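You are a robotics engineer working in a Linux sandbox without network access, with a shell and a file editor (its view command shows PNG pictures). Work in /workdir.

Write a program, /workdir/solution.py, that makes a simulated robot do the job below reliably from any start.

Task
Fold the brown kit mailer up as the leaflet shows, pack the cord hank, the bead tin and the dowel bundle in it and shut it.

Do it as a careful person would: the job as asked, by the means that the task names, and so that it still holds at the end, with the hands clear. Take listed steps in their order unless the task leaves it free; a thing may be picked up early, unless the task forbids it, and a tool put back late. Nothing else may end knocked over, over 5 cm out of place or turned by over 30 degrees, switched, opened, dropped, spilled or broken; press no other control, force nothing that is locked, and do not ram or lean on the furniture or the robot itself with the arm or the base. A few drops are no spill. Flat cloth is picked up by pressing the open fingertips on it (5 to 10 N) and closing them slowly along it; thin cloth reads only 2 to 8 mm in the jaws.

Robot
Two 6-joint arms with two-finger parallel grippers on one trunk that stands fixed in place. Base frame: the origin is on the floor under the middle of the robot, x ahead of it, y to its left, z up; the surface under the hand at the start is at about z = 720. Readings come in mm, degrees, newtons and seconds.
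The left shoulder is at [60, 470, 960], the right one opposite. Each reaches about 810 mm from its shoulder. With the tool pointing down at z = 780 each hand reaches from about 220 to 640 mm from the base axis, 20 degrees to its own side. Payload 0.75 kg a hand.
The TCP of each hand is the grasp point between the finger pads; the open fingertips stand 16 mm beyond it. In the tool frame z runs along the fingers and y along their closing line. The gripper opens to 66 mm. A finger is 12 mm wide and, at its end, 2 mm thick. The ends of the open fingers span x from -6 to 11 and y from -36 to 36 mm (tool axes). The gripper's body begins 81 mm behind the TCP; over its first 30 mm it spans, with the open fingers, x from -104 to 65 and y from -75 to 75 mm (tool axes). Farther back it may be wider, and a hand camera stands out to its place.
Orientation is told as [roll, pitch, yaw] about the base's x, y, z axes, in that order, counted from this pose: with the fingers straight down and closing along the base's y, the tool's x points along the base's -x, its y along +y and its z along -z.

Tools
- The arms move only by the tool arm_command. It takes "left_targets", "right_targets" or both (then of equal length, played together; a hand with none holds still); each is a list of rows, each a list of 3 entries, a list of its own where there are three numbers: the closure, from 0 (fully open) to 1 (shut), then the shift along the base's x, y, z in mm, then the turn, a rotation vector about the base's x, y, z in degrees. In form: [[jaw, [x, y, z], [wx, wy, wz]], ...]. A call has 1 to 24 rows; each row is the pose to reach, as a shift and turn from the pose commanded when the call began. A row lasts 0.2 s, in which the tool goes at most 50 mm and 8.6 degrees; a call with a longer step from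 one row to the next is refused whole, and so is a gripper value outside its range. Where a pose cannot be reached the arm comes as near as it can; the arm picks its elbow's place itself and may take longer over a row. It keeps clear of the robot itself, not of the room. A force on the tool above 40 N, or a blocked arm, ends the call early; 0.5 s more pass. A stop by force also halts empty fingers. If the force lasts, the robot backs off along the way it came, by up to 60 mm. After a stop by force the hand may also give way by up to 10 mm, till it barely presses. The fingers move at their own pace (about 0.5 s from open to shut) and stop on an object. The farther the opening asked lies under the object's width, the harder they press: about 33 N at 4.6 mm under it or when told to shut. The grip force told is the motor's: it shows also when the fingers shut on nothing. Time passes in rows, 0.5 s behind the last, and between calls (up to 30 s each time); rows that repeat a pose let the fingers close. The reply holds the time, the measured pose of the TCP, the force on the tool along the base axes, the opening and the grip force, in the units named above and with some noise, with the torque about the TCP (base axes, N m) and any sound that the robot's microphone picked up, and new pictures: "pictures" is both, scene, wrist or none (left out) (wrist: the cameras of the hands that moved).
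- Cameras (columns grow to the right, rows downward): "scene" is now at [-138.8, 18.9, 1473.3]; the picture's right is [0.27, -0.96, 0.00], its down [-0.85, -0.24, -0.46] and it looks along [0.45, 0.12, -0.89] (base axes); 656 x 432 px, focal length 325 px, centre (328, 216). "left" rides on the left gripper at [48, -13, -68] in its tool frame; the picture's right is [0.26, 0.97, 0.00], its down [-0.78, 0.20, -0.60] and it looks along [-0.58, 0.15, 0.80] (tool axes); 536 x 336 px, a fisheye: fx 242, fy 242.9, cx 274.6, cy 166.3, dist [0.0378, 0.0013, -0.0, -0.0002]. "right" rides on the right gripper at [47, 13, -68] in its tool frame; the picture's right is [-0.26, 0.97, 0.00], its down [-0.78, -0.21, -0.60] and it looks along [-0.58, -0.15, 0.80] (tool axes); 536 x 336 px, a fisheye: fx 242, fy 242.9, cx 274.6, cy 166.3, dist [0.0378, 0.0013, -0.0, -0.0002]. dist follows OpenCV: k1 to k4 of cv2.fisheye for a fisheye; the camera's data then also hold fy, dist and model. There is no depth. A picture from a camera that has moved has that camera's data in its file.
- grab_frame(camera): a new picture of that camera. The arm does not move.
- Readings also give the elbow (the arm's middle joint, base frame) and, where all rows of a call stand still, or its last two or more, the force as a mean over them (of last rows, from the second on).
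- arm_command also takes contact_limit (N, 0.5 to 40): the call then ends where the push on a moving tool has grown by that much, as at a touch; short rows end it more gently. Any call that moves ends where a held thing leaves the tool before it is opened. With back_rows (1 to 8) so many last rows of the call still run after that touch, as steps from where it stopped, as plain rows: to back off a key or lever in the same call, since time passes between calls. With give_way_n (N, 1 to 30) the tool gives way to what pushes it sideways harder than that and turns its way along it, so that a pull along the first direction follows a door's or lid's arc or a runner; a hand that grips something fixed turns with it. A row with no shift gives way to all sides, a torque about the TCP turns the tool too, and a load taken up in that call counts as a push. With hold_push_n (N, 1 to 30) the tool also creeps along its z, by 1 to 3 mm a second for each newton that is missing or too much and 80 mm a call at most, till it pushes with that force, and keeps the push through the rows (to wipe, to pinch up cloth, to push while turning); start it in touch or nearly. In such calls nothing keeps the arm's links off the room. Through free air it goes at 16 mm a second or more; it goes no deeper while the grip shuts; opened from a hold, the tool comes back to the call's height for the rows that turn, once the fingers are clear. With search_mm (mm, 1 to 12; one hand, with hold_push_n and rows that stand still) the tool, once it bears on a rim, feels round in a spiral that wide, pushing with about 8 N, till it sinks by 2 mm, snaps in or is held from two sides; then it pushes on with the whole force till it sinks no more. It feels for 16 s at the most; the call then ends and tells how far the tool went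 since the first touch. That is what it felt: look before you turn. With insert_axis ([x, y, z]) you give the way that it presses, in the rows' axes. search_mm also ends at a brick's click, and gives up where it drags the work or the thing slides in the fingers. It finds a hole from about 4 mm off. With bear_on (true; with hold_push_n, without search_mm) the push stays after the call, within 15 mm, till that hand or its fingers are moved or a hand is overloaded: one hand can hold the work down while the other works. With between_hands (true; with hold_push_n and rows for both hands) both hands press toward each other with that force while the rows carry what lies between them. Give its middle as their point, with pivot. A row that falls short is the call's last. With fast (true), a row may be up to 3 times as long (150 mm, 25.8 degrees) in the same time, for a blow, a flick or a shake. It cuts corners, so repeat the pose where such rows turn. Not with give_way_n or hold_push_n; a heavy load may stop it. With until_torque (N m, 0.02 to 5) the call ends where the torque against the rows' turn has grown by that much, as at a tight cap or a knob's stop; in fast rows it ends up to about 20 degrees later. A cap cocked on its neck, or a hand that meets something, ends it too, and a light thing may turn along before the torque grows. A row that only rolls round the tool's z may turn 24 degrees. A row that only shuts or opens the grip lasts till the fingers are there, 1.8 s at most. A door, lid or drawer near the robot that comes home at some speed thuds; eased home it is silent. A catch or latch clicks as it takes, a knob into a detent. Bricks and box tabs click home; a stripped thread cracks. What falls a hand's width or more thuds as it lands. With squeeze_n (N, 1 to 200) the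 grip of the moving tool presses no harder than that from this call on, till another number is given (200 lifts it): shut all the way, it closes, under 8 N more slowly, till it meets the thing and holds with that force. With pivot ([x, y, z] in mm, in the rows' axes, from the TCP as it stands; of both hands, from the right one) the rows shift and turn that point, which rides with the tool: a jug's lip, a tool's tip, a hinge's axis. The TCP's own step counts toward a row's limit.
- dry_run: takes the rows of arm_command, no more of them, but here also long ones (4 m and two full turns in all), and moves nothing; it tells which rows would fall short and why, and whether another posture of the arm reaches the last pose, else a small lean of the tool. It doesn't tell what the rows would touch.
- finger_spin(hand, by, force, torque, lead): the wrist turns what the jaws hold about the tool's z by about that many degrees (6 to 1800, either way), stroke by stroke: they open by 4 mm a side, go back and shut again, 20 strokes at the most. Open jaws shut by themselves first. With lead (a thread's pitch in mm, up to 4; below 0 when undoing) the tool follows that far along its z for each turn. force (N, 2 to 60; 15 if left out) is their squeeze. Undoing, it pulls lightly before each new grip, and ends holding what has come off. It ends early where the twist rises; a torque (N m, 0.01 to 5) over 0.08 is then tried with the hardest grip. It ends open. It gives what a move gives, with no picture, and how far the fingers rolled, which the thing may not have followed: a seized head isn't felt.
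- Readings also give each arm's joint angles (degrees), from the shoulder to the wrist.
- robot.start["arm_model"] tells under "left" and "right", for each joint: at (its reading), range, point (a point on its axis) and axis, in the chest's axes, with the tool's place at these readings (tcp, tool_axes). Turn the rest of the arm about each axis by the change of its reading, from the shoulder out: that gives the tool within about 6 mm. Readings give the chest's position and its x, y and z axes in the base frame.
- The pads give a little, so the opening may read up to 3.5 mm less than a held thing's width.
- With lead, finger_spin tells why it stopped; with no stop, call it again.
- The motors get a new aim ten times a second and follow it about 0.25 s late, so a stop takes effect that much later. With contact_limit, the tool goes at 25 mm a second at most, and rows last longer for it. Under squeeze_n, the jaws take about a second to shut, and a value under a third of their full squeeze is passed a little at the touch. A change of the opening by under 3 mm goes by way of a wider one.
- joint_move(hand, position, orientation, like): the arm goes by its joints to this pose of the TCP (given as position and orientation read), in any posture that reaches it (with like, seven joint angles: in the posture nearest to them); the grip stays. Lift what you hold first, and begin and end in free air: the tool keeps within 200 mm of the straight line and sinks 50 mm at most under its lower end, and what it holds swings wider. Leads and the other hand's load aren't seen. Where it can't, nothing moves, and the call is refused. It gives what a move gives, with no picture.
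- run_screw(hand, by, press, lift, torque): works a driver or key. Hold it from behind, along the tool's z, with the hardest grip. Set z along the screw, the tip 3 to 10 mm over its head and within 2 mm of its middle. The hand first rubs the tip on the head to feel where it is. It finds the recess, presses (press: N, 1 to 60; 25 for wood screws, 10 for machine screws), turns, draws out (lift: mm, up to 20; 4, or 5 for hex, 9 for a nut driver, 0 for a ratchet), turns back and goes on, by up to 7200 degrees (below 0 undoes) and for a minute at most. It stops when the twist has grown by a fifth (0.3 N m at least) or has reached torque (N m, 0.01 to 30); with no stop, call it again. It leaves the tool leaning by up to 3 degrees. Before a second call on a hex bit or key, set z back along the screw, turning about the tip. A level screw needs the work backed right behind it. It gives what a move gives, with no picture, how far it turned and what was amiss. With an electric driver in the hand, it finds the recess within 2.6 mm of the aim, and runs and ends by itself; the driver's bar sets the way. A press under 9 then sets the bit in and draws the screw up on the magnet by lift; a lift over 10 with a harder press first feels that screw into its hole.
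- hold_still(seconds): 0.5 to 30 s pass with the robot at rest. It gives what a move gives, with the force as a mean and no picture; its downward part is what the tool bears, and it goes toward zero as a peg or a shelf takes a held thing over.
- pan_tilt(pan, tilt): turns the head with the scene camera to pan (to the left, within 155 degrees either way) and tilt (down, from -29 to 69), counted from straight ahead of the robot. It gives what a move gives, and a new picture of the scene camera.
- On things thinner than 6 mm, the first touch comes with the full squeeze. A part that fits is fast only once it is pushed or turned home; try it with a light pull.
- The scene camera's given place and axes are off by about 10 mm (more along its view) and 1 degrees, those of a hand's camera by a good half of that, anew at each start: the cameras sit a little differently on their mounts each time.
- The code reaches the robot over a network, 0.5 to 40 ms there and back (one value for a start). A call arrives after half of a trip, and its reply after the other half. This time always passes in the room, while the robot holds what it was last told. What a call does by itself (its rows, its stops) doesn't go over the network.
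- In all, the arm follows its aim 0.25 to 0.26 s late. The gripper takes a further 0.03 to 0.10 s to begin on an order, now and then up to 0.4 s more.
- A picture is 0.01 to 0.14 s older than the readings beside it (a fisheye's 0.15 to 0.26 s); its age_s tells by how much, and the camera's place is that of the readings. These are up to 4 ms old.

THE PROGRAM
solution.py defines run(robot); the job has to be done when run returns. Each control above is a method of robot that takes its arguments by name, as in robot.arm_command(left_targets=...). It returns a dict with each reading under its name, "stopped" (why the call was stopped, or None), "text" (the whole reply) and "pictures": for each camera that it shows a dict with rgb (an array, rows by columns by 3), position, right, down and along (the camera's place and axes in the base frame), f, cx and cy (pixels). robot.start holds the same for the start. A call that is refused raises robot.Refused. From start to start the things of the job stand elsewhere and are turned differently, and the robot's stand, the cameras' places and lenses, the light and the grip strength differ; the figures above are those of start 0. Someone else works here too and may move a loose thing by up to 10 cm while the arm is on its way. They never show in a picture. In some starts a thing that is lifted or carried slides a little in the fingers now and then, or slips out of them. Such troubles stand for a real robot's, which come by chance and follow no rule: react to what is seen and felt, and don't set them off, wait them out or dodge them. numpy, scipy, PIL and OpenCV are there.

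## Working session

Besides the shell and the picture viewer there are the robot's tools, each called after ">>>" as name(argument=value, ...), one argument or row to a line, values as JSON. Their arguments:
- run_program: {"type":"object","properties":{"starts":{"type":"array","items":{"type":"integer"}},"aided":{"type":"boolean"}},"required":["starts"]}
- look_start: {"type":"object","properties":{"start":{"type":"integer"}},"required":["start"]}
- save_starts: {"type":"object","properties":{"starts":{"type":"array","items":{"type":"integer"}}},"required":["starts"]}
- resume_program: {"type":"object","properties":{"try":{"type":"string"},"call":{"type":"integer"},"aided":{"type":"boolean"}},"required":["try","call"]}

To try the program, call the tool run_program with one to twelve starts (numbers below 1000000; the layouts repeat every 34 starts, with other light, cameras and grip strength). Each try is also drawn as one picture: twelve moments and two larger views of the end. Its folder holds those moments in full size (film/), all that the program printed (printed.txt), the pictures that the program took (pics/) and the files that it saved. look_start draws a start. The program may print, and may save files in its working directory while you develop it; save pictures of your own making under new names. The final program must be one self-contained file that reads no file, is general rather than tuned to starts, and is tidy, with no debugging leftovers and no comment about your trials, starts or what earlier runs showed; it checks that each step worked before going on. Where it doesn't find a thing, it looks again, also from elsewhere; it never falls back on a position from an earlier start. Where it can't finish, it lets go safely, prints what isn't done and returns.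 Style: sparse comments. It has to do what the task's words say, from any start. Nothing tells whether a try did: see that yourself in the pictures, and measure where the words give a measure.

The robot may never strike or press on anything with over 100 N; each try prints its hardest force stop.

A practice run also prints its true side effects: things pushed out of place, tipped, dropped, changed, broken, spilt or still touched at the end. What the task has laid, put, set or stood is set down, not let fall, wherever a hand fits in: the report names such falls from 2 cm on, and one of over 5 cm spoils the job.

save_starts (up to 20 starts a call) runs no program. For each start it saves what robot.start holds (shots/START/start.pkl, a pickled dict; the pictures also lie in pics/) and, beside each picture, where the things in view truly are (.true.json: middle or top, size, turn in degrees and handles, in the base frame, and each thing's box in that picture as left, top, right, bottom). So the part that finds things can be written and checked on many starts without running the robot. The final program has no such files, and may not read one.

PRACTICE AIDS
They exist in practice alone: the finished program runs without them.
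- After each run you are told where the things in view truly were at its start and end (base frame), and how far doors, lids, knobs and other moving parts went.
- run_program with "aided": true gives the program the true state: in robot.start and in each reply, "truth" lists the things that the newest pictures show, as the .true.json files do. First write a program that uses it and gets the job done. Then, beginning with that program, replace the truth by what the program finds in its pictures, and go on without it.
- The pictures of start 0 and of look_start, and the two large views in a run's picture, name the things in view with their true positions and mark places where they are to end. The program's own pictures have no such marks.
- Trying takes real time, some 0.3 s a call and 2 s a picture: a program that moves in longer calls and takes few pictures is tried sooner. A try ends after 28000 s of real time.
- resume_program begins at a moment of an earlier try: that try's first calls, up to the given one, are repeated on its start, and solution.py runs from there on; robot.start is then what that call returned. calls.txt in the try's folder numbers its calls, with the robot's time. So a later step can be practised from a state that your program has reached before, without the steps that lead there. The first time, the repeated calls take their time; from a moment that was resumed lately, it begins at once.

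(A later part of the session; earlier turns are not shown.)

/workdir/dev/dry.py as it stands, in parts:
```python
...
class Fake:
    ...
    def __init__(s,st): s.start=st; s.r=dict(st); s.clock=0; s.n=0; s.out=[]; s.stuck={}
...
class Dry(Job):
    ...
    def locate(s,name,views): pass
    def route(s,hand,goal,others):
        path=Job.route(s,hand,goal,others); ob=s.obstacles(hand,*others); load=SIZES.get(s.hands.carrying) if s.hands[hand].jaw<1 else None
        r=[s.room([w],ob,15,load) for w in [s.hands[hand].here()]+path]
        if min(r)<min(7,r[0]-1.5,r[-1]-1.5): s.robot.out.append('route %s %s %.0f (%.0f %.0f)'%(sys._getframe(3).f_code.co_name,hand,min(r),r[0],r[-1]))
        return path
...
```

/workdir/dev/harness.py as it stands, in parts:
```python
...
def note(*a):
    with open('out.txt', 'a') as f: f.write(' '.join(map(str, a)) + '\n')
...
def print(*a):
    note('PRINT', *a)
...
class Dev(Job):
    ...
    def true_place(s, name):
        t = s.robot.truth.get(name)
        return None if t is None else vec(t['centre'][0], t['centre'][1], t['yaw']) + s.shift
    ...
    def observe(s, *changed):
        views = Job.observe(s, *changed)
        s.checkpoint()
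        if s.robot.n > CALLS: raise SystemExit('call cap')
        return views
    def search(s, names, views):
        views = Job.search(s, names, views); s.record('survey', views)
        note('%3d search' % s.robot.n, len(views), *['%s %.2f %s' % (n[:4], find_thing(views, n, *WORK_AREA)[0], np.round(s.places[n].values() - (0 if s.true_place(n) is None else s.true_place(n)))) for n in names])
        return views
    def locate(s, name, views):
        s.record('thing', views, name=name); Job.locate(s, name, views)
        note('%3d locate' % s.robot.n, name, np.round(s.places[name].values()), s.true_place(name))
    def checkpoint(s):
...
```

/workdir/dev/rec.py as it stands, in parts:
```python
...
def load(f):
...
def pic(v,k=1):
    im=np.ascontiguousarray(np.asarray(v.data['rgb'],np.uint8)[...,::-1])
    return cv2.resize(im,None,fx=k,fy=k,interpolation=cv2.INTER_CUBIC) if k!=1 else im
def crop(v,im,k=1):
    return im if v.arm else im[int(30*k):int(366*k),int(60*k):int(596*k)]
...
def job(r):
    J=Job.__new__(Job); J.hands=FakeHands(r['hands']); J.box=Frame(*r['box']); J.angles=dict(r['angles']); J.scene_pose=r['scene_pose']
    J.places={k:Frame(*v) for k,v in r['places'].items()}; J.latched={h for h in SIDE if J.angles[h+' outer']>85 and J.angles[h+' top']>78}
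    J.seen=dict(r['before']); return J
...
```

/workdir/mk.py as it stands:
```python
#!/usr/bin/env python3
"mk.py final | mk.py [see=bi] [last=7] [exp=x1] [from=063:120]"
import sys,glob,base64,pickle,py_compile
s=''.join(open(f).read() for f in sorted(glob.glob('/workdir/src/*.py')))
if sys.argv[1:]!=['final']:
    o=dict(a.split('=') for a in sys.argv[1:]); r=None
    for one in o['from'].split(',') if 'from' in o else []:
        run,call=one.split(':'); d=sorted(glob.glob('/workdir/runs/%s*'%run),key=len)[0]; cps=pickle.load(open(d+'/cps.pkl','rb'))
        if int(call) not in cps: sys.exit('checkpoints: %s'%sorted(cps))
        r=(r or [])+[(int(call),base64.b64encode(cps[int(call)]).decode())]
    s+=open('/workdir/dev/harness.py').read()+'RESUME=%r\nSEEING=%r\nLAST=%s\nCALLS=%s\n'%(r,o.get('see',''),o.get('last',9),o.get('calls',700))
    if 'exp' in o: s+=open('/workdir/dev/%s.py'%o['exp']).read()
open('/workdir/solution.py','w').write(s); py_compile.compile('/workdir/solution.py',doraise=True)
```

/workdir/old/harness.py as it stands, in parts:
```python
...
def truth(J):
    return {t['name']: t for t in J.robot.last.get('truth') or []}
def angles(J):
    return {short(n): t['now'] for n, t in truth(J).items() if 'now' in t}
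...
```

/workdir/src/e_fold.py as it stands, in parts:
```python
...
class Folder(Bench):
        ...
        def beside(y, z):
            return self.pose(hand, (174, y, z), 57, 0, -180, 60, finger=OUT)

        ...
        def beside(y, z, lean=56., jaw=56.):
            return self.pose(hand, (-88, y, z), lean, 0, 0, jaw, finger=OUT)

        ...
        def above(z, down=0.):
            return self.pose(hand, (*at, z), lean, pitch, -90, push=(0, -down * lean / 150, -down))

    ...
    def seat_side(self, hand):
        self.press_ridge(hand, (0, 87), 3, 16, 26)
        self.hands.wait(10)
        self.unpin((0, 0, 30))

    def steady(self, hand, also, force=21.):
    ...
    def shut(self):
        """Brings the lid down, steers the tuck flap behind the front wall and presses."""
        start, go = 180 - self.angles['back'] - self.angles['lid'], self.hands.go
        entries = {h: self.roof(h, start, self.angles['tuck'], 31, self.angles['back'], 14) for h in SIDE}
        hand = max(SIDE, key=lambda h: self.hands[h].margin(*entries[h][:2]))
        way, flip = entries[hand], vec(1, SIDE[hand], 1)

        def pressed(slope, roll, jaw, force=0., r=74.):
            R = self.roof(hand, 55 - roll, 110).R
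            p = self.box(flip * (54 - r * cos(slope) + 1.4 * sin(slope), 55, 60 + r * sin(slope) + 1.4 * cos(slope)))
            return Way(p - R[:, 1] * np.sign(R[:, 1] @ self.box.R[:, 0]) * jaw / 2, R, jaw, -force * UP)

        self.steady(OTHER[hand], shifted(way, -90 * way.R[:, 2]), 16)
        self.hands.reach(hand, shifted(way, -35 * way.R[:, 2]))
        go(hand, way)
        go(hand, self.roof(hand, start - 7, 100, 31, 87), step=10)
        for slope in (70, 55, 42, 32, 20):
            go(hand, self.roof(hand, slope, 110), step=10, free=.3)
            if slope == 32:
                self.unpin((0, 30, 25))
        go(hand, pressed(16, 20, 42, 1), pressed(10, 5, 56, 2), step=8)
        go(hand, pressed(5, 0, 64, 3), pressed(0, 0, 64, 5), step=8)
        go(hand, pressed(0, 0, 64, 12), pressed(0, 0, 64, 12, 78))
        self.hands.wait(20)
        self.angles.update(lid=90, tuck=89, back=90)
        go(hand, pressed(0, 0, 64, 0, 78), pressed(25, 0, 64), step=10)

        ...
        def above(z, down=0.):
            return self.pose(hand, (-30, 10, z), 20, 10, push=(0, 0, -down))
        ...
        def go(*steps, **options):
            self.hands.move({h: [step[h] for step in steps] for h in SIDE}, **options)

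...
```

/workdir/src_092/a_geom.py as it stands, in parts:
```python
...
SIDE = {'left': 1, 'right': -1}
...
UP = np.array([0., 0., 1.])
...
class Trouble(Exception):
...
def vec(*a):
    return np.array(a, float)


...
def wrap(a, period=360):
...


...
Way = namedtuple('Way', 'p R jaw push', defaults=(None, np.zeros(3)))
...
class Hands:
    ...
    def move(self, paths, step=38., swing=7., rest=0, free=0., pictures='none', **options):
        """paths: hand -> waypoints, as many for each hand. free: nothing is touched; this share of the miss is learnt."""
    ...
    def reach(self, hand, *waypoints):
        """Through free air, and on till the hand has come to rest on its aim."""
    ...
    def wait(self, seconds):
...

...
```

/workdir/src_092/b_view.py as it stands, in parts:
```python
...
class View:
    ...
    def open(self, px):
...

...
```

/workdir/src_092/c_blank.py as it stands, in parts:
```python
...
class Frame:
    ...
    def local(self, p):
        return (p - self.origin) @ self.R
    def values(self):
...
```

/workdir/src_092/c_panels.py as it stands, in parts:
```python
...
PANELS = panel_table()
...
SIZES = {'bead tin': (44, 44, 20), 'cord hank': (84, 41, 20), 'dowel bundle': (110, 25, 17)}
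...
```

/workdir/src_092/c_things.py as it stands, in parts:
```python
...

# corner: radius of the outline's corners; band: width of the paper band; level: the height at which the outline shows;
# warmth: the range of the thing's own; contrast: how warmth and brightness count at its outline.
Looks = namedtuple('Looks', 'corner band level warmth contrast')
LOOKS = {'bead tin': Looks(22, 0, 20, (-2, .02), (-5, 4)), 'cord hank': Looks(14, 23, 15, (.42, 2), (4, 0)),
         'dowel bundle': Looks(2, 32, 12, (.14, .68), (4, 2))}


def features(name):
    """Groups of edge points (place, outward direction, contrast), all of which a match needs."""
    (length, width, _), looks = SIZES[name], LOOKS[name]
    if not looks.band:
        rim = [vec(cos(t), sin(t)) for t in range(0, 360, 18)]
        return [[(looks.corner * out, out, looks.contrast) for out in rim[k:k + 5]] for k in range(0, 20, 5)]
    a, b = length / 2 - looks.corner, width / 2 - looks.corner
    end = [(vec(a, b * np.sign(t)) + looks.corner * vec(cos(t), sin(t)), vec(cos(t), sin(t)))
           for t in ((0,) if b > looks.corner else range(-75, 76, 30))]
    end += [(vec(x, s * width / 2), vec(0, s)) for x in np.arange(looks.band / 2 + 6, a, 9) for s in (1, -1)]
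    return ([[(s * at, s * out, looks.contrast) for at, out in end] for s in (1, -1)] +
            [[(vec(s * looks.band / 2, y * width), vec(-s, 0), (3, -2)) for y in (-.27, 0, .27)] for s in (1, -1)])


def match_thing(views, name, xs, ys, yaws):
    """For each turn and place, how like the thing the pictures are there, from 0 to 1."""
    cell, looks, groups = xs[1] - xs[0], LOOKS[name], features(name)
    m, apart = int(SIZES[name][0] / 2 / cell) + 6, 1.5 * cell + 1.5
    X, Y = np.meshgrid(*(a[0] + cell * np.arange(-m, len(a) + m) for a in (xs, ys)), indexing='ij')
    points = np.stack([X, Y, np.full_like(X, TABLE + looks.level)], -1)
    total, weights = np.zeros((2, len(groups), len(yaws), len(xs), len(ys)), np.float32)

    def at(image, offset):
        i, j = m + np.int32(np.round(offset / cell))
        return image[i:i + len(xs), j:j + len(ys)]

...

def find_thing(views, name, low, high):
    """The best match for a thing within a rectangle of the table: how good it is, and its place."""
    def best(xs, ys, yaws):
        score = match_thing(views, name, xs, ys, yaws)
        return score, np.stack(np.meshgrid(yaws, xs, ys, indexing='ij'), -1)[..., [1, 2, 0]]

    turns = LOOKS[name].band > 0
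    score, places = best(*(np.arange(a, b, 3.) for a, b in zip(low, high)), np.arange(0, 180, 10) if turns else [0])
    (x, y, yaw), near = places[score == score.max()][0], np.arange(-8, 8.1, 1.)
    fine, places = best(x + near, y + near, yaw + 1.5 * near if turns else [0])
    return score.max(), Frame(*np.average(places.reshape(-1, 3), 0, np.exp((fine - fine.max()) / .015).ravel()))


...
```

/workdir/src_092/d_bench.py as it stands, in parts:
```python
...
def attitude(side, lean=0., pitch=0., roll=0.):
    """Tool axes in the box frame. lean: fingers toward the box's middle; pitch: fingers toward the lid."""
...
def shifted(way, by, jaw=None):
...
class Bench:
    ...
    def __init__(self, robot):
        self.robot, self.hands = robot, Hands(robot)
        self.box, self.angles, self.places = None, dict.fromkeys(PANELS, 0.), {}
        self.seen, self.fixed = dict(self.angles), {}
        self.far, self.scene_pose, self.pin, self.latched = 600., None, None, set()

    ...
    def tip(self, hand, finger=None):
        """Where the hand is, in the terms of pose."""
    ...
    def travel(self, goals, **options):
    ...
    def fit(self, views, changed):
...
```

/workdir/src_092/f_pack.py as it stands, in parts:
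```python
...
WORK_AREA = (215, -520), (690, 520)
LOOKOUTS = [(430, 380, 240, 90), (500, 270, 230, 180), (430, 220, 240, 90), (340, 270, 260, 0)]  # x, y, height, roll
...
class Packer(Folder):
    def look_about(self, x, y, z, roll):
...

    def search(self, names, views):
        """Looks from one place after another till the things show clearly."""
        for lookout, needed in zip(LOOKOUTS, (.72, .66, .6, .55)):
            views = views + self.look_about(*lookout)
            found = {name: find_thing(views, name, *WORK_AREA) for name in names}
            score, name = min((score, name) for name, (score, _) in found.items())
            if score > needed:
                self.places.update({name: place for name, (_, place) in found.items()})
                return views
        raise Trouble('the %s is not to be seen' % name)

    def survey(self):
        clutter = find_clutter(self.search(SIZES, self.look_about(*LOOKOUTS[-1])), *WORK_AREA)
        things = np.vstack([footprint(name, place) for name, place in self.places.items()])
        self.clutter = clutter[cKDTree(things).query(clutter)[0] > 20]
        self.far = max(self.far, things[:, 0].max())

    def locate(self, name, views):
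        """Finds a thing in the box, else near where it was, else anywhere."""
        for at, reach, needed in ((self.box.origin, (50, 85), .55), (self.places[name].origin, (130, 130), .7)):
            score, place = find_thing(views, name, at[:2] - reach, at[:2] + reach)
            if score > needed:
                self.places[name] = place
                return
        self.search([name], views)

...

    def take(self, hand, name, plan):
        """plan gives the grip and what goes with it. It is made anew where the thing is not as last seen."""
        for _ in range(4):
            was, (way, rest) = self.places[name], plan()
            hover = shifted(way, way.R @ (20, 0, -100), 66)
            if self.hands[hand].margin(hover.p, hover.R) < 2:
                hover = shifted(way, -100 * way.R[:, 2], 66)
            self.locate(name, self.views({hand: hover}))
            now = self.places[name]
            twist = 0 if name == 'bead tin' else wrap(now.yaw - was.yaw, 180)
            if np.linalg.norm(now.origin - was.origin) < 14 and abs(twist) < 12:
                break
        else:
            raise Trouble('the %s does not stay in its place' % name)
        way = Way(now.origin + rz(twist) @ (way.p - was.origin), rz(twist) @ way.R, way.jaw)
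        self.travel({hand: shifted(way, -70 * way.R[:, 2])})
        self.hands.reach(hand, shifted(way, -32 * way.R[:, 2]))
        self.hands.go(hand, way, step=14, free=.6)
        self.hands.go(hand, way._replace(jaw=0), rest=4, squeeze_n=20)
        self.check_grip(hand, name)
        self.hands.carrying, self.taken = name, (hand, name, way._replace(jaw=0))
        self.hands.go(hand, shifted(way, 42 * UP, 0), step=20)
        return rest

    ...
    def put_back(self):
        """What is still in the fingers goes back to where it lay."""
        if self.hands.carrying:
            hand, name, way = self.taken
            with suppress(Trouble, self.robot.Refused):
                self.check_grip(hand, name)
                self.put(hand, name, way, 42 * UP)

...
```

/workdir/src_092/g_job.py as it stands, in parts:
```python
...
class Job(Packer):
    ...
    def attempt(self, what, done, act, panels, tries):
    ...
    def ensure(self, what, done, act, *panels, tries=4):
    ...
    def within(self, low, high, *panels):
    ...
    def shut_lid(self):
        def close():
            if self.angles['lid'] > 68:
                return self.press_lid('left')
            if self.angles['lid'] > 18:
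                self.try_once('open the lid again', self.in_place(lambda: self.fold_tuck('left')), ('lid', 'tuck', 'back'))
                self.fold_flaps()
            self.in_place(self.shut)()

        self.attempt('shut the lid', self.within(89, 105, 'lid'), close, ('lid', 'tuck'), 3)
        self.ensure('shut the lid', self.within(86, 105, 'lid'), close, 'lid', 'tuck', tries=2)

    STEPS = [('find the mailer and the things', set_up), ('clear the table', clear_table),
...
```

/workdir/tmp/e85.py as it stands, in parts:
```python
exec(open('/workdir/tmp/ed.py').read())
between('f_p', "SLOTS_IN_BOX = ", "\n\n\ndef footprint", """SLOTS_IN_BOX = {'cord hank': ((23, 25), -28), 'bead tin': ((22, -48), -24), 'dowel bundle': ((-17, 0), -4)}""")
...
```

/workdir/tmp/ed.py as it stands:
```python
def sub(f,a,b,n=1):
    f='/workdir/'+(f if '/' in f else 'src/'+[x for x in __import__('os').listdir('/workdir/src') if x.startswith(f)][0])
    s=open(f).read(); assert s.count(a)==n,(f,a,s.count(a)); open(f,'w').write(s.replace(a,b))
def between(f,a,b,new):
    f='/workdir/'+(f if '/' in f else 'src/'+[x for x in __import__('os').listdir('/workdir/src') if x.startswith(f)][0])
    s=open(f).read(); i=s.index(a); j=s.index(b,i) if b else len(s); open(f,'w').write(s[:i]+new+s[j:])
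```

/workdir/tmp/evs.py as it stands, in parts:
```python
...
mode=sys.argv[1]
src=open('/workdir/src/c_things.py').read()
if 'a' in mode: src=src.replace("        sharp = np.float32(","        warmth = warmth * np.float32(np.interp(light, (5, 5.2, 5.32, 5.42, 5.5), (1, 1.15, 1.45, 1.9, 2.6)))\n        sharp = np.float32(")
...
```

```bash
cd /workdir && cat dev/rec.py; cat dev/ev.py | head -40
```

```text
import glob, pickle, sys, time
exec(''.join(open(f).read() for f in sorted(glob.glob('/workdir/src/*.py'))))
np.set_printoptions(precision=1, suppress=True, linewidth=200)
_s=open('/workdir/dev/harness.py').read(); exec(_s[_s.index('def panel_name'):_s.index('def print')])
def unpack(d):
    arm=None
    if d['arm']: arm=Arm.__new__(Arm); arm.__dict__.update(d['arm'])
    v=View(dict(d['data'],rgb=cv2.imdecode(d['data']['rgb'],1)),arm)
    v.__dict__.update({k:x for k,x in d.items() if k not in('arm','data')})
    return v
def load(f):
    r=pickle.load(open(f,'rb')); r['views']=[unpack(d).prepare(FakeHands(r['hands'])) for d in r['views']]
    T=r['truth']; m=T.get('brown kit mailer')
    r['tbox']=vec(m['centre'][0],m['centre'][1],m['yaw']+90)+r['shift'] if m else None
    r['fresh']=bool(m) and m['call']>=r['n']-3
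    r['tang']={panel_name(n):t['now'] for n,t in T.items() if 'now' in t and 'mailer' in n and t['call']>=r['n']-4}
    r['tall']=dict(dict.fromkeys(PANELS,0.),**{panel_name(n):t['now'] for n,t in T.items() if 'now' in t and 'mailer' in n})
    r['tplace']={n:vec(*T[n]['centre'][:2],T[n]['yaw'])+r['shift'] for n in SIZES if n in T}
    import os; prev=[g for g in sorted(glob.glob(os.path.dirname(f)+'/box_*.pkl')) if g<f]; r['before']=dict(r['angles'])
    if prev or r['n']<100:
        T=pickle.load(open(prev[-1],'rb'))['truth'] if prev else {}; old={panel_name(n):t['now'] for n,t in T.items() if 'now' in t and 'mailer' in n}
        r['before'].update({k:old.get(k,0.) for k in r.get('changed',())})
    return r
def wire(im,v,box,angles,col=(0,255,255),k=1):
    for name,(p,R) in folded(angles).items():
        P=PANELS[name][3]; P=np.vstack([np.linspace(a,b,8) for a,b in zip(P,np.roll(P,-1,0))])
        cv2.polylines(im,[np.int32((v.project(box(p+P@R.T))+.5)*k*16-8)],True,col,1,cv2.LINE_AA,4)
def pic(v,k=1):
    im=np.ascontiguousarray(np.asarray(v.data['rgb'],np.uint8)[...,::-1])
    return cv2.resize(im,None,fx=k,fy=k,interpolation=cv2.INTER_CUBIC) if k!=1 else im
def crop(v,im,k=1):
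    return im if v.arm else im[int(30*k):int(366*k),int(60*k):int(596*k)]
class FakeHands:
    def __init__(s,d):
        s.arms={}
        for h in SIDE: a=s.arms[h]=Arm.__new__(Arm); a.__dict__.update(d[h])
    def __getitem__(s,h): return s.arms[h]
def job(r):
    J=Job.__new__(Job); J.hands=FakeHands(r['hands']); J.box=Frame(*r['box']); J.angles=dict(r['angles']); J.scene_pose=r['scene_pose']
    J.places={k:Frame(*v) for k,v in r['places'].items()}; J.latched={h for h in SIDE if J.angles[h+' outer']>85 and J.angles[h+' top']>78}
    J.seen=dict(r['before']); return J
def show(views,shape,k=1):
    ims=[]
    for v in views:
        im=pic(v,k); im[cv2.resize(v.hidden,None,fx=k,fy=k)>0]//=2; e=shape.edges(v); w,off=evidence(v,e,2.5)
        for px,t,a,q in zip(e.px,e.along,e.alone,w):
            cv2.line(im,tuple(np.int32(((px-.8*t+.5)*k-.5)*16)),tuple(np.int32(((px+.8*t+.5)*k-.5)*16)),((0,255,0) if a else (255,255,0)) if q>.4 else ((0,0,255) if a else (255,0,255)),1,cv2.LINE_AA,4)
        ims.append(crop(v,im,k))
    return np.hstack(ims)
"ev.py glob [perturb]: fit against the truth"
import os; os.environ['OMP_NUM_THREADS']=os.environ['OPENBLAS_NUM_THREADS']='1'
exec(open('/workdir/dev/rec.py').read()); cv2.setNumThreads(1)
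from multiprocessing import Pool
MODE=sys.argv[2] if len(sys.argv)>2 else ''
def merged(a):
    a={short(k):v for k,v in a.items()}
    for s in 'lr':
        if s+'I' in a and s+'T' in a: a[s+'I']+=a[s+'T']
        else: a.pop(s+'I',0)
        a.pop(s+'T',0)
    if 'B' in a and 'Lid' in a: a['slope']=a['B']+a['Lid']
    return a
def one(f):
    r=load(f)
    if len(r['views'])<3 or not r['fresh']: return None
    J=job(r); rng=np.random.default_rng(r['n'])
    if MODE=='move':
        a=rng.uniform(0,360); J.box=Frame(*(r['tbox']+(100*cos(a),100*sin(a),rng.uniform(-20,20))))
    if MODE=='stale': J.angles=dict(r['before'])
    if MODE=='fail':
        nxt=[g for g in sorted(glob.glob(os.path.dirname(f)+'/box_*.pkl')) if g>f]
        if not nxt: return None
        n=pickle.load(open(nxt[0],'rb')); r['changed']=n['changed']; J.angles=dict(r['tall']); J.angles.update({k:n['angles'][k] for k in n['changed']}); J.box=Frame(*r['tbox']); J.seen=dict(r['tall'])
    t0=time.process_time()
    try: box,ang=J.fit(r['views'],r['changed'])
    except Trouble: return f,np.full(3,99.),{},0,0,{},()
    T,A=merged(r['tang']),merged(ang)
    return f,box.values()-r['tbox'],{k:A[k]-T[k] for k in T},J.share,time.process_time()-t0,T,[short(c) for c in r['changed']]
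if __name__=='__main__':
    fs=sorted(sum([glob.glob('/workdir/runs/%s*/box_*.pkl'%g) for g in sys.argv[1].split(',')],[]))[::int(sys.argv[3]) if len(sys.argv)>3 else 1]
    with Pool(2) as p: R=[x for x in p.map(one,fs,4) if x]
    pickle.dump(R,open('/workdir/tmp/ev.pkl','wb'))
    E=np.array([x[1] for x in R]); print(len(R),'box median',np.median(E,0),'p90',np.percentile(abs(E),90,axis=0),'max',abs(E).max(0),'share',np.percentile([x[3] for x in R],[0,5,50]).round(2).tolist(),'cpu',np.percentile([x[4] for x in R],[50,100]))
    for k in sorted({k for x in R for k in x[2]}):
        s=k.ljust(6)
        for lo,hi in ((-30,4),(4,65),(65,300)):
            e=np.array([x[2][k] for x in R if k in x[2] and lo<x[5][k]<=hi])
            s+=(' n%3d med %4.1f p90 %4.1f max %3.0f |'%(len(e),np.median(e),np.percentile(abs(e),90),abs(e).max()) if len(e) else ' '*32+'|')
        print(s)
```

```bash
cd /workdir && cat > tmp/fw.py <<'E'
exec(open('/workdir/dev/rec.py').read())
fs=[sorted(glob.glob(d+'/box_*.pkl'))[-1] for d in sorted(glob.glob('/workdir/runs/09[5789]_*')+glob.glob('/workdir/runs/087_*'))]
for f in fs:
    r=load(f); out=[]
    for f0 in (84,90):
        J=job(r); J.fixed={k:90. for k in PANELS if any(w in k for w in('outer','top','inner','ear'))}; J.angles.update(front=f0,lid=90,tuck=89,back=90); J.seen=dict(J.angles)
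        box,a=J.fit(r['views'],('front','lid','tuck')); out.append('F%.1f L%.1f'%(a['front'],a['lid']))
    print(f[14:],out,{k:r['tall'][k] for k in('front','lid','back')})
E
python3 tmp/fw.py
```

```text
087_start322/box_471.pkl ['F85.2 L92.4', 'F88.5 L91.9'] {'front': 84.1, 'lid': 91.2, 'back': 84.3}
087_start323/box_514.pkl ['F85.9 L94.8', 'F90.5 L95.1'] {'front': 84.7, 'lid': 93.4, 'back': 89.1}
087_start324/box_463.pkl ['F88.7 L96.3', 'F88.7 L96.6'] {'front': 83.9, 'lid': 91.2, 'back': 91.3}
087_start325/box_499.pkl ['F88.9 L95.2', 'F88.9 L95.2'] {'front': 84.3, 'lid': 91.2, 'back': 91.3}
087_start327/box_483.pkl ['F88.5 L95.8', 'F88.5 L95.8'] {'front': 84.2, 'lid': 91.2, 'back': 91.3}
087_start328/box_480.pkl ['F82.2 L95.0', 'F82.2 L94.8'] {'front': 84.6, 'lid': 91.2, 'back': 91.3}
087_start330/box_460.pkl ['F85.3 L93.2', 'F85.3 L93.3'] {'front': 84.1, 'lid': 91.3, 'back': 91.2}
087_start331/box_459.pkl ['F85.2 L94.6', 'F85.2 L94.7'] {'front': 84.1, 'lid': 91.2, 'back': 91.3}
087_start332/box_485.pkl ['F85.3 L95.6', 'F85.3 L95.6'] {'front': 83.8, 'lid': 91.2, 'back': 91.3}
087_start333/box_480.pkl ['F88.3 L89.5', 'F88.3 L89.4'] {'front': 84.9, 'lid': 91.2, 'back': 91.3}
087_start334/box_664.pkl ['F79.9 L22.6', 'F79.9 L22.1'] {'front': 81.9, 'lid': 21.7, 'back': 73.5}
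087_start335/box_510.pkl ['F85.0 L97.7', 'F85.0 L97.7'] {'front': 83.9, 'lid': 95.3, 'back': 87.2}
095_start2045/box_533.pkl ['F88.7 L95.7', 'F88.7 L96.0'] {'front': 83.8, 'lid': 91.2, 'back': 91.3}
095_start2047/box_508.pkl ['F84.3 L89.5', 'F84.3 L89.5'] {'front': 84.3, 'lid': 91.2, 'back': 91.3}
095_start2048/box_478.pkl ['F86.3 L97.4', 'F86.4 L96.3'] {'front': 84.6, 'lid': 91.2, 'back': 91.3}
095_start2057/box_482.pkl ['F85.3 L100.1', 'F85.3 L100.1'] {'front': 84.0, 'lid': 95.3, 'back': 87.2}
097_start2057/box_492.pkl ['F89.4 L97.8', 'F89.4 L97.8'] {'front': 91.2, 'lid': 93.1, 'back': 89.4}
098_start2045/box_543.pkl ['F88.2 L96.5', 'F88.2 L96.7'] {'front': 89.1, 'lid': 91.2, 'back': 91.3}
099_start2048/box_488.pkl ['F88.8 L97.0', 'F88.9 L96.8'] {'front': 89.1, 'lid': 91.1, 'back': 91.3}
```

```bash
cd /workdir && python3 - <<'E'
exec(open('/workdir/tmp/ed.py').read())
sub('e_f',"""        self.hands.wait(10)
        go(beside(76, 48), beside(78, 105), step=15)
""","""        if not 118 < self.tip('left')[0] - self.tip('right')[0] < 140:
            raise Trouble('the fingers missed the walls')
        self.hands.wait(10)
        self.angles['front'] = 90
        go(beside(76, 48), beside(78, 105), step=15)
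""")
sub('e_f',"""        self.angles.update(lid=90, tuck=89, back=90)
        go(hand, pressed(0, 0, 64, 0, 78)""","""        self.angles.update(lid=90, tuck=89, back=90, front=84)
        go(hand, pressed(0, 0, 64, 0, 78)""")
sub('g_j',"""        self.attempt('shut the lid', self.within(89, 105, 'lid'), close, ('lid', 'tuck'), 3)
        self.ensure('shut the lid', self.within(86, 105, 'lid'), close, 'lid', 'tuck', tries=2)
""","""        shut = self.within(86, 108, 'lid')
        self.attempt('shut the lid', self.within(89, 108, 'lid'), close, ('lid', 'tuck'), 3)
        self.ensure('shut the lid', shut, close, 'lid', 'tuck', tries=2)
        self.attempt('square the mailer', self.within(88, 100, 'front'), self.square_lid, ('lid', 'tuck'), 2)
        self.ensure('keep the lid shut', shut, close, 'lid', 'tuck', tries=2)
""")
E
grep -n "^SIZES" -A2 src/*.py; cat > tmp/drops.py <<'E'
exec(open('/workdir/dev/rec.py').read())
rows=[]
for s in (341,351,357,363,369):
    f=sorted(glob.glob('/workdir/runs/093_start%d/thing_*.pkl'%s))[-1]; r=load(f); box=Frame(*r['box'])
    print(s,r['name'],[(n[:4],np.round(box.local(vec(*r['truth'][n]['centre'])+vec(*r['shift'][:2],0))),round(r['truth'][n]['yaw']),round(r['truth'][n]['tilt'])) for n in SIZES if n in r['truth']])
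    rows.append(np.hstack([crop(v,pic(v)) for v in r['views']]))
cv2.imwrite('/workdir/tmp/m.png',np.vstack(rows))
E
python3 tmp/drops.py
```

```text
src/c_panels.py:55:SIZES = {'bead tin': (44, 44, 20), 'cord hank': (84, 41, 20), 'dowel bundle': (110, 25, 17)}
src/c_panels.py-56-FINGER = [(15.6, -1.2, 8.3, -.4, 1.1), (-30, -17, 19, 3.6, 17.3), (-55, -24, 31, 4, 26), (-81, -24, 25, 4, 28)]
src/c_panels.py-57-FINGER_POINTS = np.vstack([block(a, b) for a, b in zip(FINGER, FINGER[1:])])
341 cord hank [('bead', array([-70., 302.,  10.]), -82, 0), ('cord', array([-19.,  28.,  23.]), 91, 90), ('dowe', array([ 148., -300.,    8.]), 34, 0)]
351 dowel bundle [('bead', array([-27.,  48.,  13.]), -165, 0), ('cord', array([-13., -20.,  23.]), -89, 90), ('dowe', array([-45.,  -1.,  28.]), -88, 98)]
357 bead tin [('bead', array([ 15., 149.,  10.]), -150, 180), ('cord', array([-13., -22.,  23.]), 91, 90), ('dowe', array([ -15., -300.,    8.]), -1, 0)]
363 cord hank [('bead', array([ 30., 306.,  10.]), -180, 0), ('cord', array([ 53., 192.,  20.]), -11, 90), ('dowe', array([  43., -307.,    8.]), 179, 0)]
369 bead tin [('bead', array([10., 37., 25.]), -128, 140), ('cord', array([ 21., -17.,  13.]), -83, 0), ('dowe', array([ -32., -305.,    8.]), -1, 0)]
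```

View /workdir/tmp/m.png

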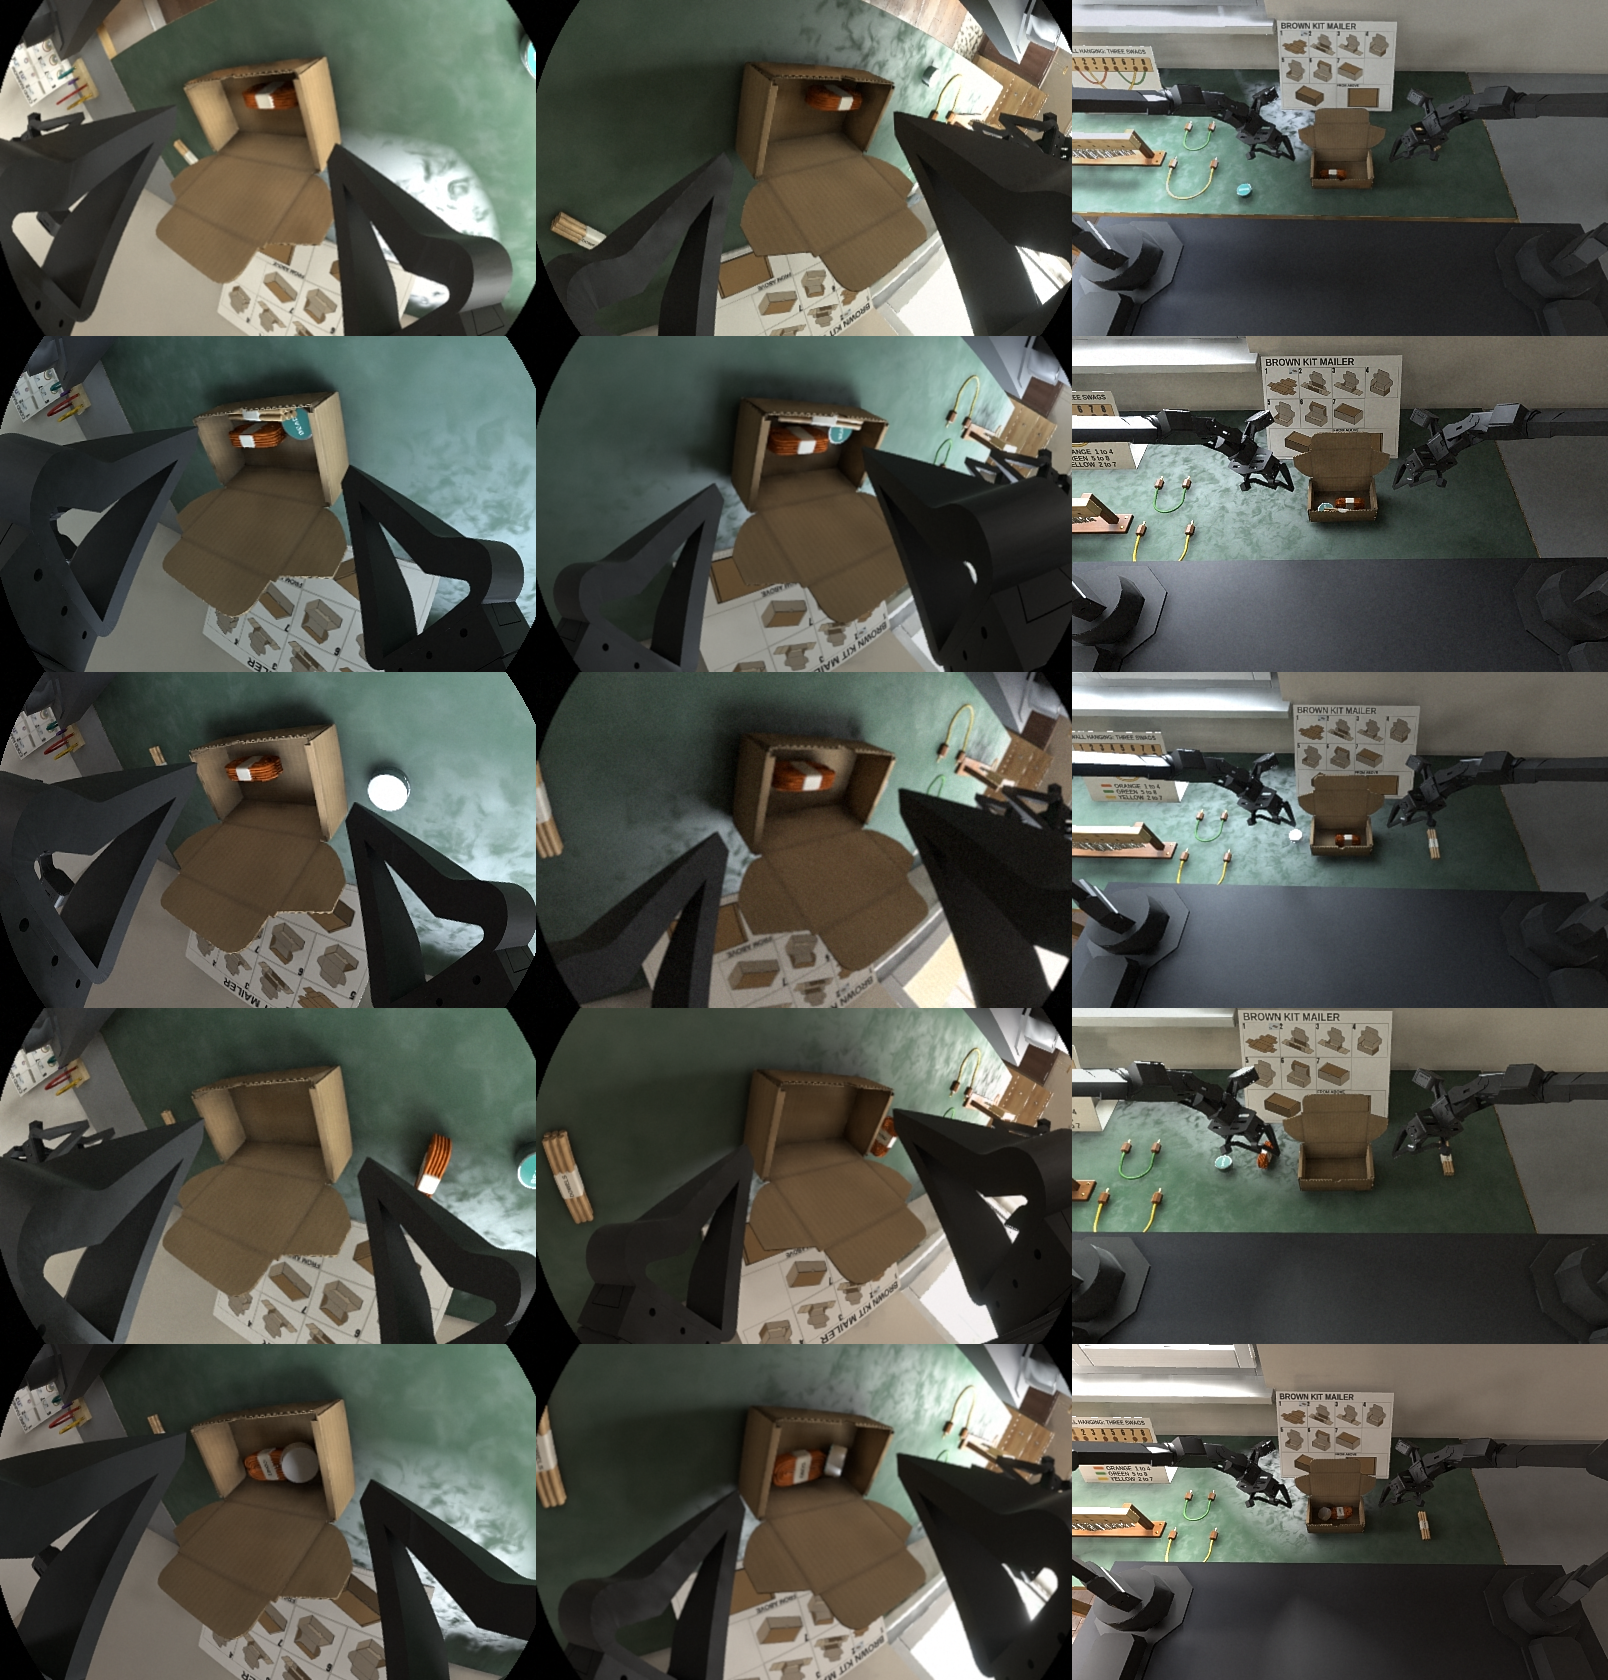

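```bash
cd /workdir && rm -rf src_sq && cp -r src src_sq && python3 - <<'E'
exec(open('/workdir/tmp/ed.py').read())
between('c_things','# corner: radius','    if not looks.band:','''# corner: radius of the outline's corners; band: width of the paper band; level: the height at which the outline shows;
# warmth: the range of the thing's own; contrast: how warmth and brightness count at its outline.
Looks = namedtuple('Looks', 'length width corner band level warmth contrast')
LYING = {'bead tin': Looks(44, 44, 22, 0, 20, (-2, .02), (-5, 4)), 'cord hank': Looks(84, 41, 14, 23, 15, (.42, 2), (4, 0)),
         'dowel bundle': Looks(110, 25, 2, 32, 12, (.14, .68), (4, 2))}
UPSIDE_DOWN, ON_EDGE = Looks(44, 44, 22, 0, 20, (-.5, .25), (2, 5)), Looks(84, 22, 4, 23, 34, (.42, 2), (4, 0))
FALLEN = {'bead tin': UPSIDE_DOWN, 'cord hank': ON_EDGE}


def features(looks):
    """Groups of edge points (place, outward direction, contrast), all of which a match needs."""
    length, width = looks[:2]
''')
sub('c_things','def match_thing(views, name, xs','def match_thing(views, looks, xs')
sub('c_things','''    cell, looks, groups = xs[1] - xs[0], LOOKS[name], features(name)
    m, apart = int(SIZES[name][0] / 2 / cell)''','''    cell, groups = xs[1] - xs[0], features(looks)
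    m, apart = int(looks.length / 2 / cell)''')
sub('c_things','def find_thing(views, name, low','def find_thing(views, looks, low')
sub('c_things','match_thing(views, name, xs','match_thing(views, looks, xs')
sub('c_things','LOOKS[name].band','looks.band')
E
cat > tmp/drops.py <<'E'
exec(open('/workdir/dev/rec.py').read())
for f in sorted(glob.glob('/workdir/runs/093_*/thing_*.pkl')):
    r=load(f); n=r['name']
    if n not in FALLEN or len(r['views'])<3: continue
    t=r['truth'][n]; s='%s %s in box frame %s tilt %3d'%(f[23:],n[:4],np.round(Frame(*r['box']).local(vec(*r['tplace'][n][:2],0))[:2]),t['tilt'])
    for L in (LYING[n],FALLEN[n]):
        sc,p=find_thing(r['views'],L,*WORK_AREA); e=p.values()-r['tplace'][n]
        s+=' | %.2f %s'%(sc,np.round([*e[:2],wrap(e[2],180) if L.band else 0]))
    print(s)
E
python3 tmp/drops.py
```

```text
341/thing_352.pkl cord in box frame [-19.  28.] tilt  90 | 0.52 [-1. -4.  6.] | 0.79 [-4.  1.  1.]
344/thing_393.pkl cord in box frame [ 44. 253.] tilt   0 | 0.96 [-1. -3. -5.] | 0.80 [-15.  -8. -19.]
344/thing_410.pkl cord in box frame [ 31. -22.] tilt   0 | 0.82 [-2.  1. -0.] | 0.47 [-7. -6. -0.]
344/thing_425.pkl bead in box frame [  7. 254.] tilt   0 | 0.97 [ 1. -5.  0.] | 0.57 [ 1. -4.  0.]
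344/thing_441.pkl bead in box frame [28. 48.] tilt   0 | 0.85 [ 3. -3.  0.] | 0.57 [-203. -245.    0.]
347/thing_382.pkl cord in box frame [ 20. 245.] tilt   0 | 0.96 [-6.  2. -1.] | 0.77 [-23.  -3.  -1.]
347/thing_396.pkl cord in box frame [ 32. -25.] tilt   0 | 0.84 [-2.  7.  1.] | 0.47 [-5. -6.  3.]
347/thing_411.pkl bead in box frame [-16.  43.] tilt   0 | 0.96 [2. 0. 0.] | 0.61 [  56. -334.    0.]
351/thing_404.pkl cord in box frame [-12. -20.] tilt  90 | 0.62 [ 3.  0. -2.] | 0.76 [-3. -0. -0.]
351/thing_418.pkl bead in box frame [-27.  48.] tilt   0 | 0.87 [ 2. -0.  0.] | 0.69 [  27. -328.    0.]
354/thing_352.pkl cord in box frame [ -7. -22.] tilt   0 | 0.84 [-1.  4. -0.] | 0.40 [-5.  4. -8.]
354/thing_366.pkl bead in box frame [ 69. 299.] tilt   0 | 0.54 [-6.  3.  0.] | 0.67 [   7. -603.    0.]
354/thing_382.pkl bead in box frame [26. 46.] tilt   0 | 0.77 [1. 3. 0.] | 0.66 [  45. -349.    0.]
357/thing_368.pkl cord in box frame [-12. -22.] tilt  90 | 0.61 [5. 4. 2.] | 0.79 [-3.  3.  1.]
357/thing_382.pkl bead in box frame [ 15. 149.] tilt 180 | 0.50 [-2.  3.  0.] | 0.73 [-2.  2.  0.]
363/thing_348.pkl cord in box frame [ 53. 192.] tilt  90 | 0.58 [ 6.  7. -3.] | 0.79 [ 2. -0.  4.]
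369/thing_379.pkl cord in box frame [ 21. -17.] tilt   0 | 0.82 [-3.  4.  2.] | 0.44 [-1. 13. -4.]
369/thing_394.pkl bead in box frame [10. 37.] tilt 140 | 0.40 [181. 393.   0.] | 0.57 [ -39. -339.    0.]
```

```bash
cd /workdir && python3 - <<'E'
exec(open('/workdir/tmp/ed.py').read())
sub('c_things','''UPSIDE_DOWN, ON_EDGE = Looks(44, 44, 22, 0, 20, (-.5, .25), (2, 5)), Looks(84, 22, 4, 23, 34, (.42, 2), (4, 0))
FALLEN = {'bead tin': UPSIDE_DOWN, 'cord hank': ON_EDGE}
''','''UPSIDE_DOWN, ON_EDGE = Looks(44, 44, 22, 0, 20, (-.5, .25), (2, 5)), Looks(84, 22, 4, 23, 34, (.42, 2), (4, 0))
FALLEN = {'bead tin': UPSIDE_DOWN, 'cord hank': ON_EDGE}
''')
between('f_pack','    def search(self','    def survey','''    def find(self, views, name, low, high):
        """The best match for a thing: (score, place, looks). One that may have fallen need not lie as it did."""
        matches = [(*find_thing(views, LYING[name], low, high), LYING[name])]
        if name in self.upset and name in FALLEN:
            score, place = find_thing(views, FALLEN[name], low, high)
            if all(np.linalg.norm(place.origin - p.origin) > 30 for n, p in self.places.items() if n != name):
                matches.append((score - .07, place, FALLEN[name]))
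        return max(matches, key=lambda match: match[0])

    def search(self, names, views):
        """Looks from one place after another till the things show clearly."""
        for lookout, needed in zip(LOOKOUTS, (.72, .66, .6, .55)):
            views = views + self.look_about(*lookout)
            found = {name: self.find(views, name, *WORK_AREA) for name in names}
            score, name = min((match[0], name) for name, match in found.items())
            if score > needed:
                for name, match in found.items():
                    _, self.places[name], self.looks[name] = match
                return views
        raise Trouble('the %s is not to be seen' % name)

''')
sub('f_pack','''            score, place = find_thing(views, name, at[:2] - reach, at[:2] + reach)
            if score > needed:
                self.places[name] = place
''','''            score, place, looks = self.find(views, name, at[:2] - reach, at[:2] + reach)
            if score > needed:
                self.places[name], self.looks[name] = place, looks
''')
sub('f_pack','''    def take(self, hand, name, plan):
        """plan gives the grip and what goes with it. It is made anew where the thing is not as last seen."""
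        for _ in range(4):
''','''    def topple(self, hand, name):
        """Pushes a thing that stands on its edge over, away from the mailer."""
        place = self.places[name]
        away = place.R[:, 1] * np.sign(place.R[:, 1] @ (place.origin - self.box.origin))

        def at(along, z):
            return Way(place.origin + along * away + z * UP, attitude(SIDE[hand], 8), 0)

        self.travel({hand: at(-28, 100)})
        self.hands.reach(hand, at(-28, 32))
        self.hands.go(hand, at(20, 32), at(20, 70), step=10)
        self.locate(name, self.observe())

    def take(self, hand, name, plan):
        """plan gives the grip and what goes with it. It is made anew where the thing is not as last seen."""
        for _ in range(4):
            if self.looks[name] is ON_EDGE:
                self.topple(hand, name)
''')
sub('f_pack',"< 14 and abs(twist) < 12:","< 14 and abs(twist) < 12 and self.looks[name] is not ON_EDGE:")
sub('f_pack','''            hand, name, way = self.taken
''','''            hand, name, way = self.taken
            self.upset.add(name)
''')
sub('d_bench','''        self.seen, self.fixed = dict(self.angles), {}
''','''        self.seen, self.fixed, self.looks, self.upset = dict(self.angles), {}, {}, set()
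''')
sub('dev/harness.py',"find_thing(views, n, *WORK_AREA)[0]","s.find(views, n, *WORK_AREA)[0]")
sub('dev/harness.py',"np.round(s.places[name].values()), s.true_place(name))","np.round(s.places[name].values()), s.true_place(name), 'FALLEN' * (s.looks[name] != LYING[name]), s.robot.truth.get(name, {}).get('tilt'))")
E
cat > dev/x21.py <<'E'
# practice only: lets go of the hank and the tin over the table, twice each, with the hand tilted
_put = Job.put
def put(s, hand, name, way, above):
    n = s.dropped.count(name)
    if s.stage == 5 and above[2] > 60 and n < (1 if name == 'dowel bundle' else 2) and s.looks[name] == LYING[name] and name + '!' not in s.dropped:
        s.dropped = s.dropped + (name,)
        rng = np.random.default_rng(int(abs(s.box.x * 1e4)) + len(s.dropped))
        path = s.route(hand, shifted(way, above), [])
        ks = [k for k, w in enumerate(path) if abs(s.box.local(w.p)[1]) > 165] or [0]
        k = ks[int(len(ks) * rng.uniform(.5, .999))] + 1
        s.hands.move({hand: path[:k]}, step=48, swing=8.4)
        here = s.hands[hand].here(); note('LET GO', name, s.box.local(here.p))
        s.hands.go(hand, here._replace(jaw=s.hands[hand].gap + 10), rest=2)
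        s.hands.go(hand, here._replace(jaw=0), rest=6)
        raise Trouble('let go')
    _put(s, hand, name, way, above)
_topple = Job.topple
def topple(s, hand, name):
    s.dropped = s.dropped + (name + '!',); note('TOPPLE'); _topple(s, hand, name)
Dev.put, Dev.topple, Dev.dropped = put, topple, ()
E
./mk.py exp=x21 calls=800 && sed -n '/^def Frame\|^class Frame/,/^$/p' src/a_geom.py; grep -n "class Frame" -A22 src/*.py | head -40; cat dev/dry.py | head -30
```

```text
src/c_blank.py:31:class Frame:
src/c_blank.py-32-    def __init__(self, x, y, yaw):
src/c_blank.py-33-        self.x, self.y, self.yaw = x, y, yaw
src/c_blank.py-34-        self.origin, self.R = vec(x, y, TABLE), rz(yaw)
src/c_blank.py-35-
src/c_blank.py-36-    def __call__(self, *p):
src/c_blank.py-37-        return self.origin + np.asarray(p[0] if len(p) == 1 else p, float) @ self.R.T
src/c_blank.py-38-
src/c_blank.py-39-    def local(self, p):
src/c_blank.py-40-        return (p - self.origin) @ self.R
src/c_blank.py-41-
src/c_blank.py-42-    def values(self):
src/c_blank.py-43-        return vec(self.x, self.y, self.yaw)
src/c_blank.py-44-
src/c_blank.py-45-
src/c_blank.py-46-def search_blank(view, near, reach, yaws, scales=(1.,), cell=4.):
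src/c_blank.py-47-    """The place where the blank's shape best covers what looks like card."""
src/c_blank.py-48-    span = int(300 / cell)
src/c_blank.py-49-    grid = np.arange(-span - int(reach / cell), span + int(reach / cell) + 1) * cell
src/c_blank.py-50-    seen = card_map(*view.plan(near[0] + grid, near[1] + grid, TABLE + CARD))
src/c_blank.py-51-    best = (-np.inf,)
src/c_blank.py-52-    for yaw in yaws:
src/c_blank.py-53-        for scale in scales:
# offline pass over layouts: ideal arms, no contact; reports reach problems and clearances
import sys,pickle,glob,json,time,traceback
exec(''.join(open(f).read() for f in sorted(glob.glob('/workdir/src/*.py'))))
np.set_printoptions(precision=1,suppress=True,linewidth=200)
class Fake:
    Refused=KeyError
    def __init__(s,st): s.start=st; s.r=dict(st); s.clock=0; s.n=0; s.out=[]; s.stuck={}
    def arm_command(s,**kw):
        J=s.J; f=sys._getframe(1); names=[]
        while f: names.append(f.f_code.co_name); loc=f.f_locals if f.f_code.co_name in('take','put') else locals().get('loc'); f=f.f_back
        for h in SIDE:
            a=J.hands[h]; p,R=forward(h,a.aim); s.r[h+'_position']=p; s.r[h+'_orientation']=Rotation.from_matrix(R@DOWN).as_euler('xyz',degrees=True)
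            if h+'_targets' in kw:
                g=66*(1-kw[h+'_targets'][-1][0]); n=len(kw[h+'_targets'])
                if g<.5: g=SIZES[loc['name']][1] if loc else 8.4 if 'latch' in names or 'steady' in names else 2.8
                s.r[h+'_finger_gap']=g
        s.clock+=.5+.2*n; s.n+=1; who=[x for x in names if x not in('send','move','go','reach','lift','travel','views','hold')][0]
        P=[hand_points(J.hands[h].here()) for h in SIDE]; d=cKDTree(P[0]).query(P[1],distance_upper_bound=40)[0].min()
        if d<18: s.out.append('%s hands %.0f'%(who,d))
        for h,p in zip(SIDE,P):
            d=np.hypot(np.maximum(p[:,0]-168,0),np.maximum(p[:,2]-880,0)).min()
            if d<8: s.out.append('%s %s deck %.0f'%(who,h,d))
        return dict(s.r,stopped=None,text='heard: click, click' if 'latch' in names and s.r['left_finger_gap']==8.4 or s.r['right_finger_gap']==8.4 else '',pictures={h:None for h in SIDE})
    def hold_still(s,seconds): s.clock+=seconds; return dict(s.r,stopped=None,text='')
class Dry(Job):
    def views(s,goals): s.travel(goals); return []
    def look_down(s): return None
    def fit(s,views,changed): return s.box,s.angles
    def locate(s,name,views): pass
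    def route(s,hand,goal,others):
```

```bash
cd /workdir && python3 - <<'E'
exec(open('/workdir/tmp/ed.py').read())
sub('f_pack','''            score, place = find_thing(views, FALLEN[name], low, high)
            if all(np.linalg.norm(place.origin - p.origin) > 30 for n, p in self.places.items() if n != name):
                matches.append((score - .07, place, FALLEN[name]))
''','''            score, place = find_thing(views, FALLEN[name], low, high, [p for n, p in self.places.items() if n != name])
            matches.append((score - .07, place, FALLEN[name]))
''')
sub('c_things','''def find_thing(views, looks, low, high):
    """The best match for a thing within a rectangle of the table: how good it is, and its place."""''','''def find_thing(views, looks, low, high, taken=()):
    """The best match for a thing within a rectangle of the table, off the taken places: how good it is, and its place."""''')
sub('c_things','''    (x, y, yaw), near = places''','''    for other in taken:
        score[np.hypot(places[..., 0] - other.x, places[..., 1] - other.y) < 30] = 0
    (x, y, yaw), near = places''')
sub('dev/dry.py','class Dry(Job):\n','class Dry(Job):\n    def __init__(s,r): Job.__init__(s,r); s.looks=dict(LYING)\n')
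E
python3 dev/dry.py 0 5 2>&1 | tail -8; ./mk.py exp=x21 calls=800
```

```text
0 357 calls 962 s cpu 12: park dowe [ 355 -247    6]>[ 360 -290    0]; park cord [363 245 143]>[360 320   0]; roll_over hands 15
5 345 calls 950 s cpu 10: park dowe [ 461 -281  -86]>[ 460 -290    0]; roll_over hands 15
```

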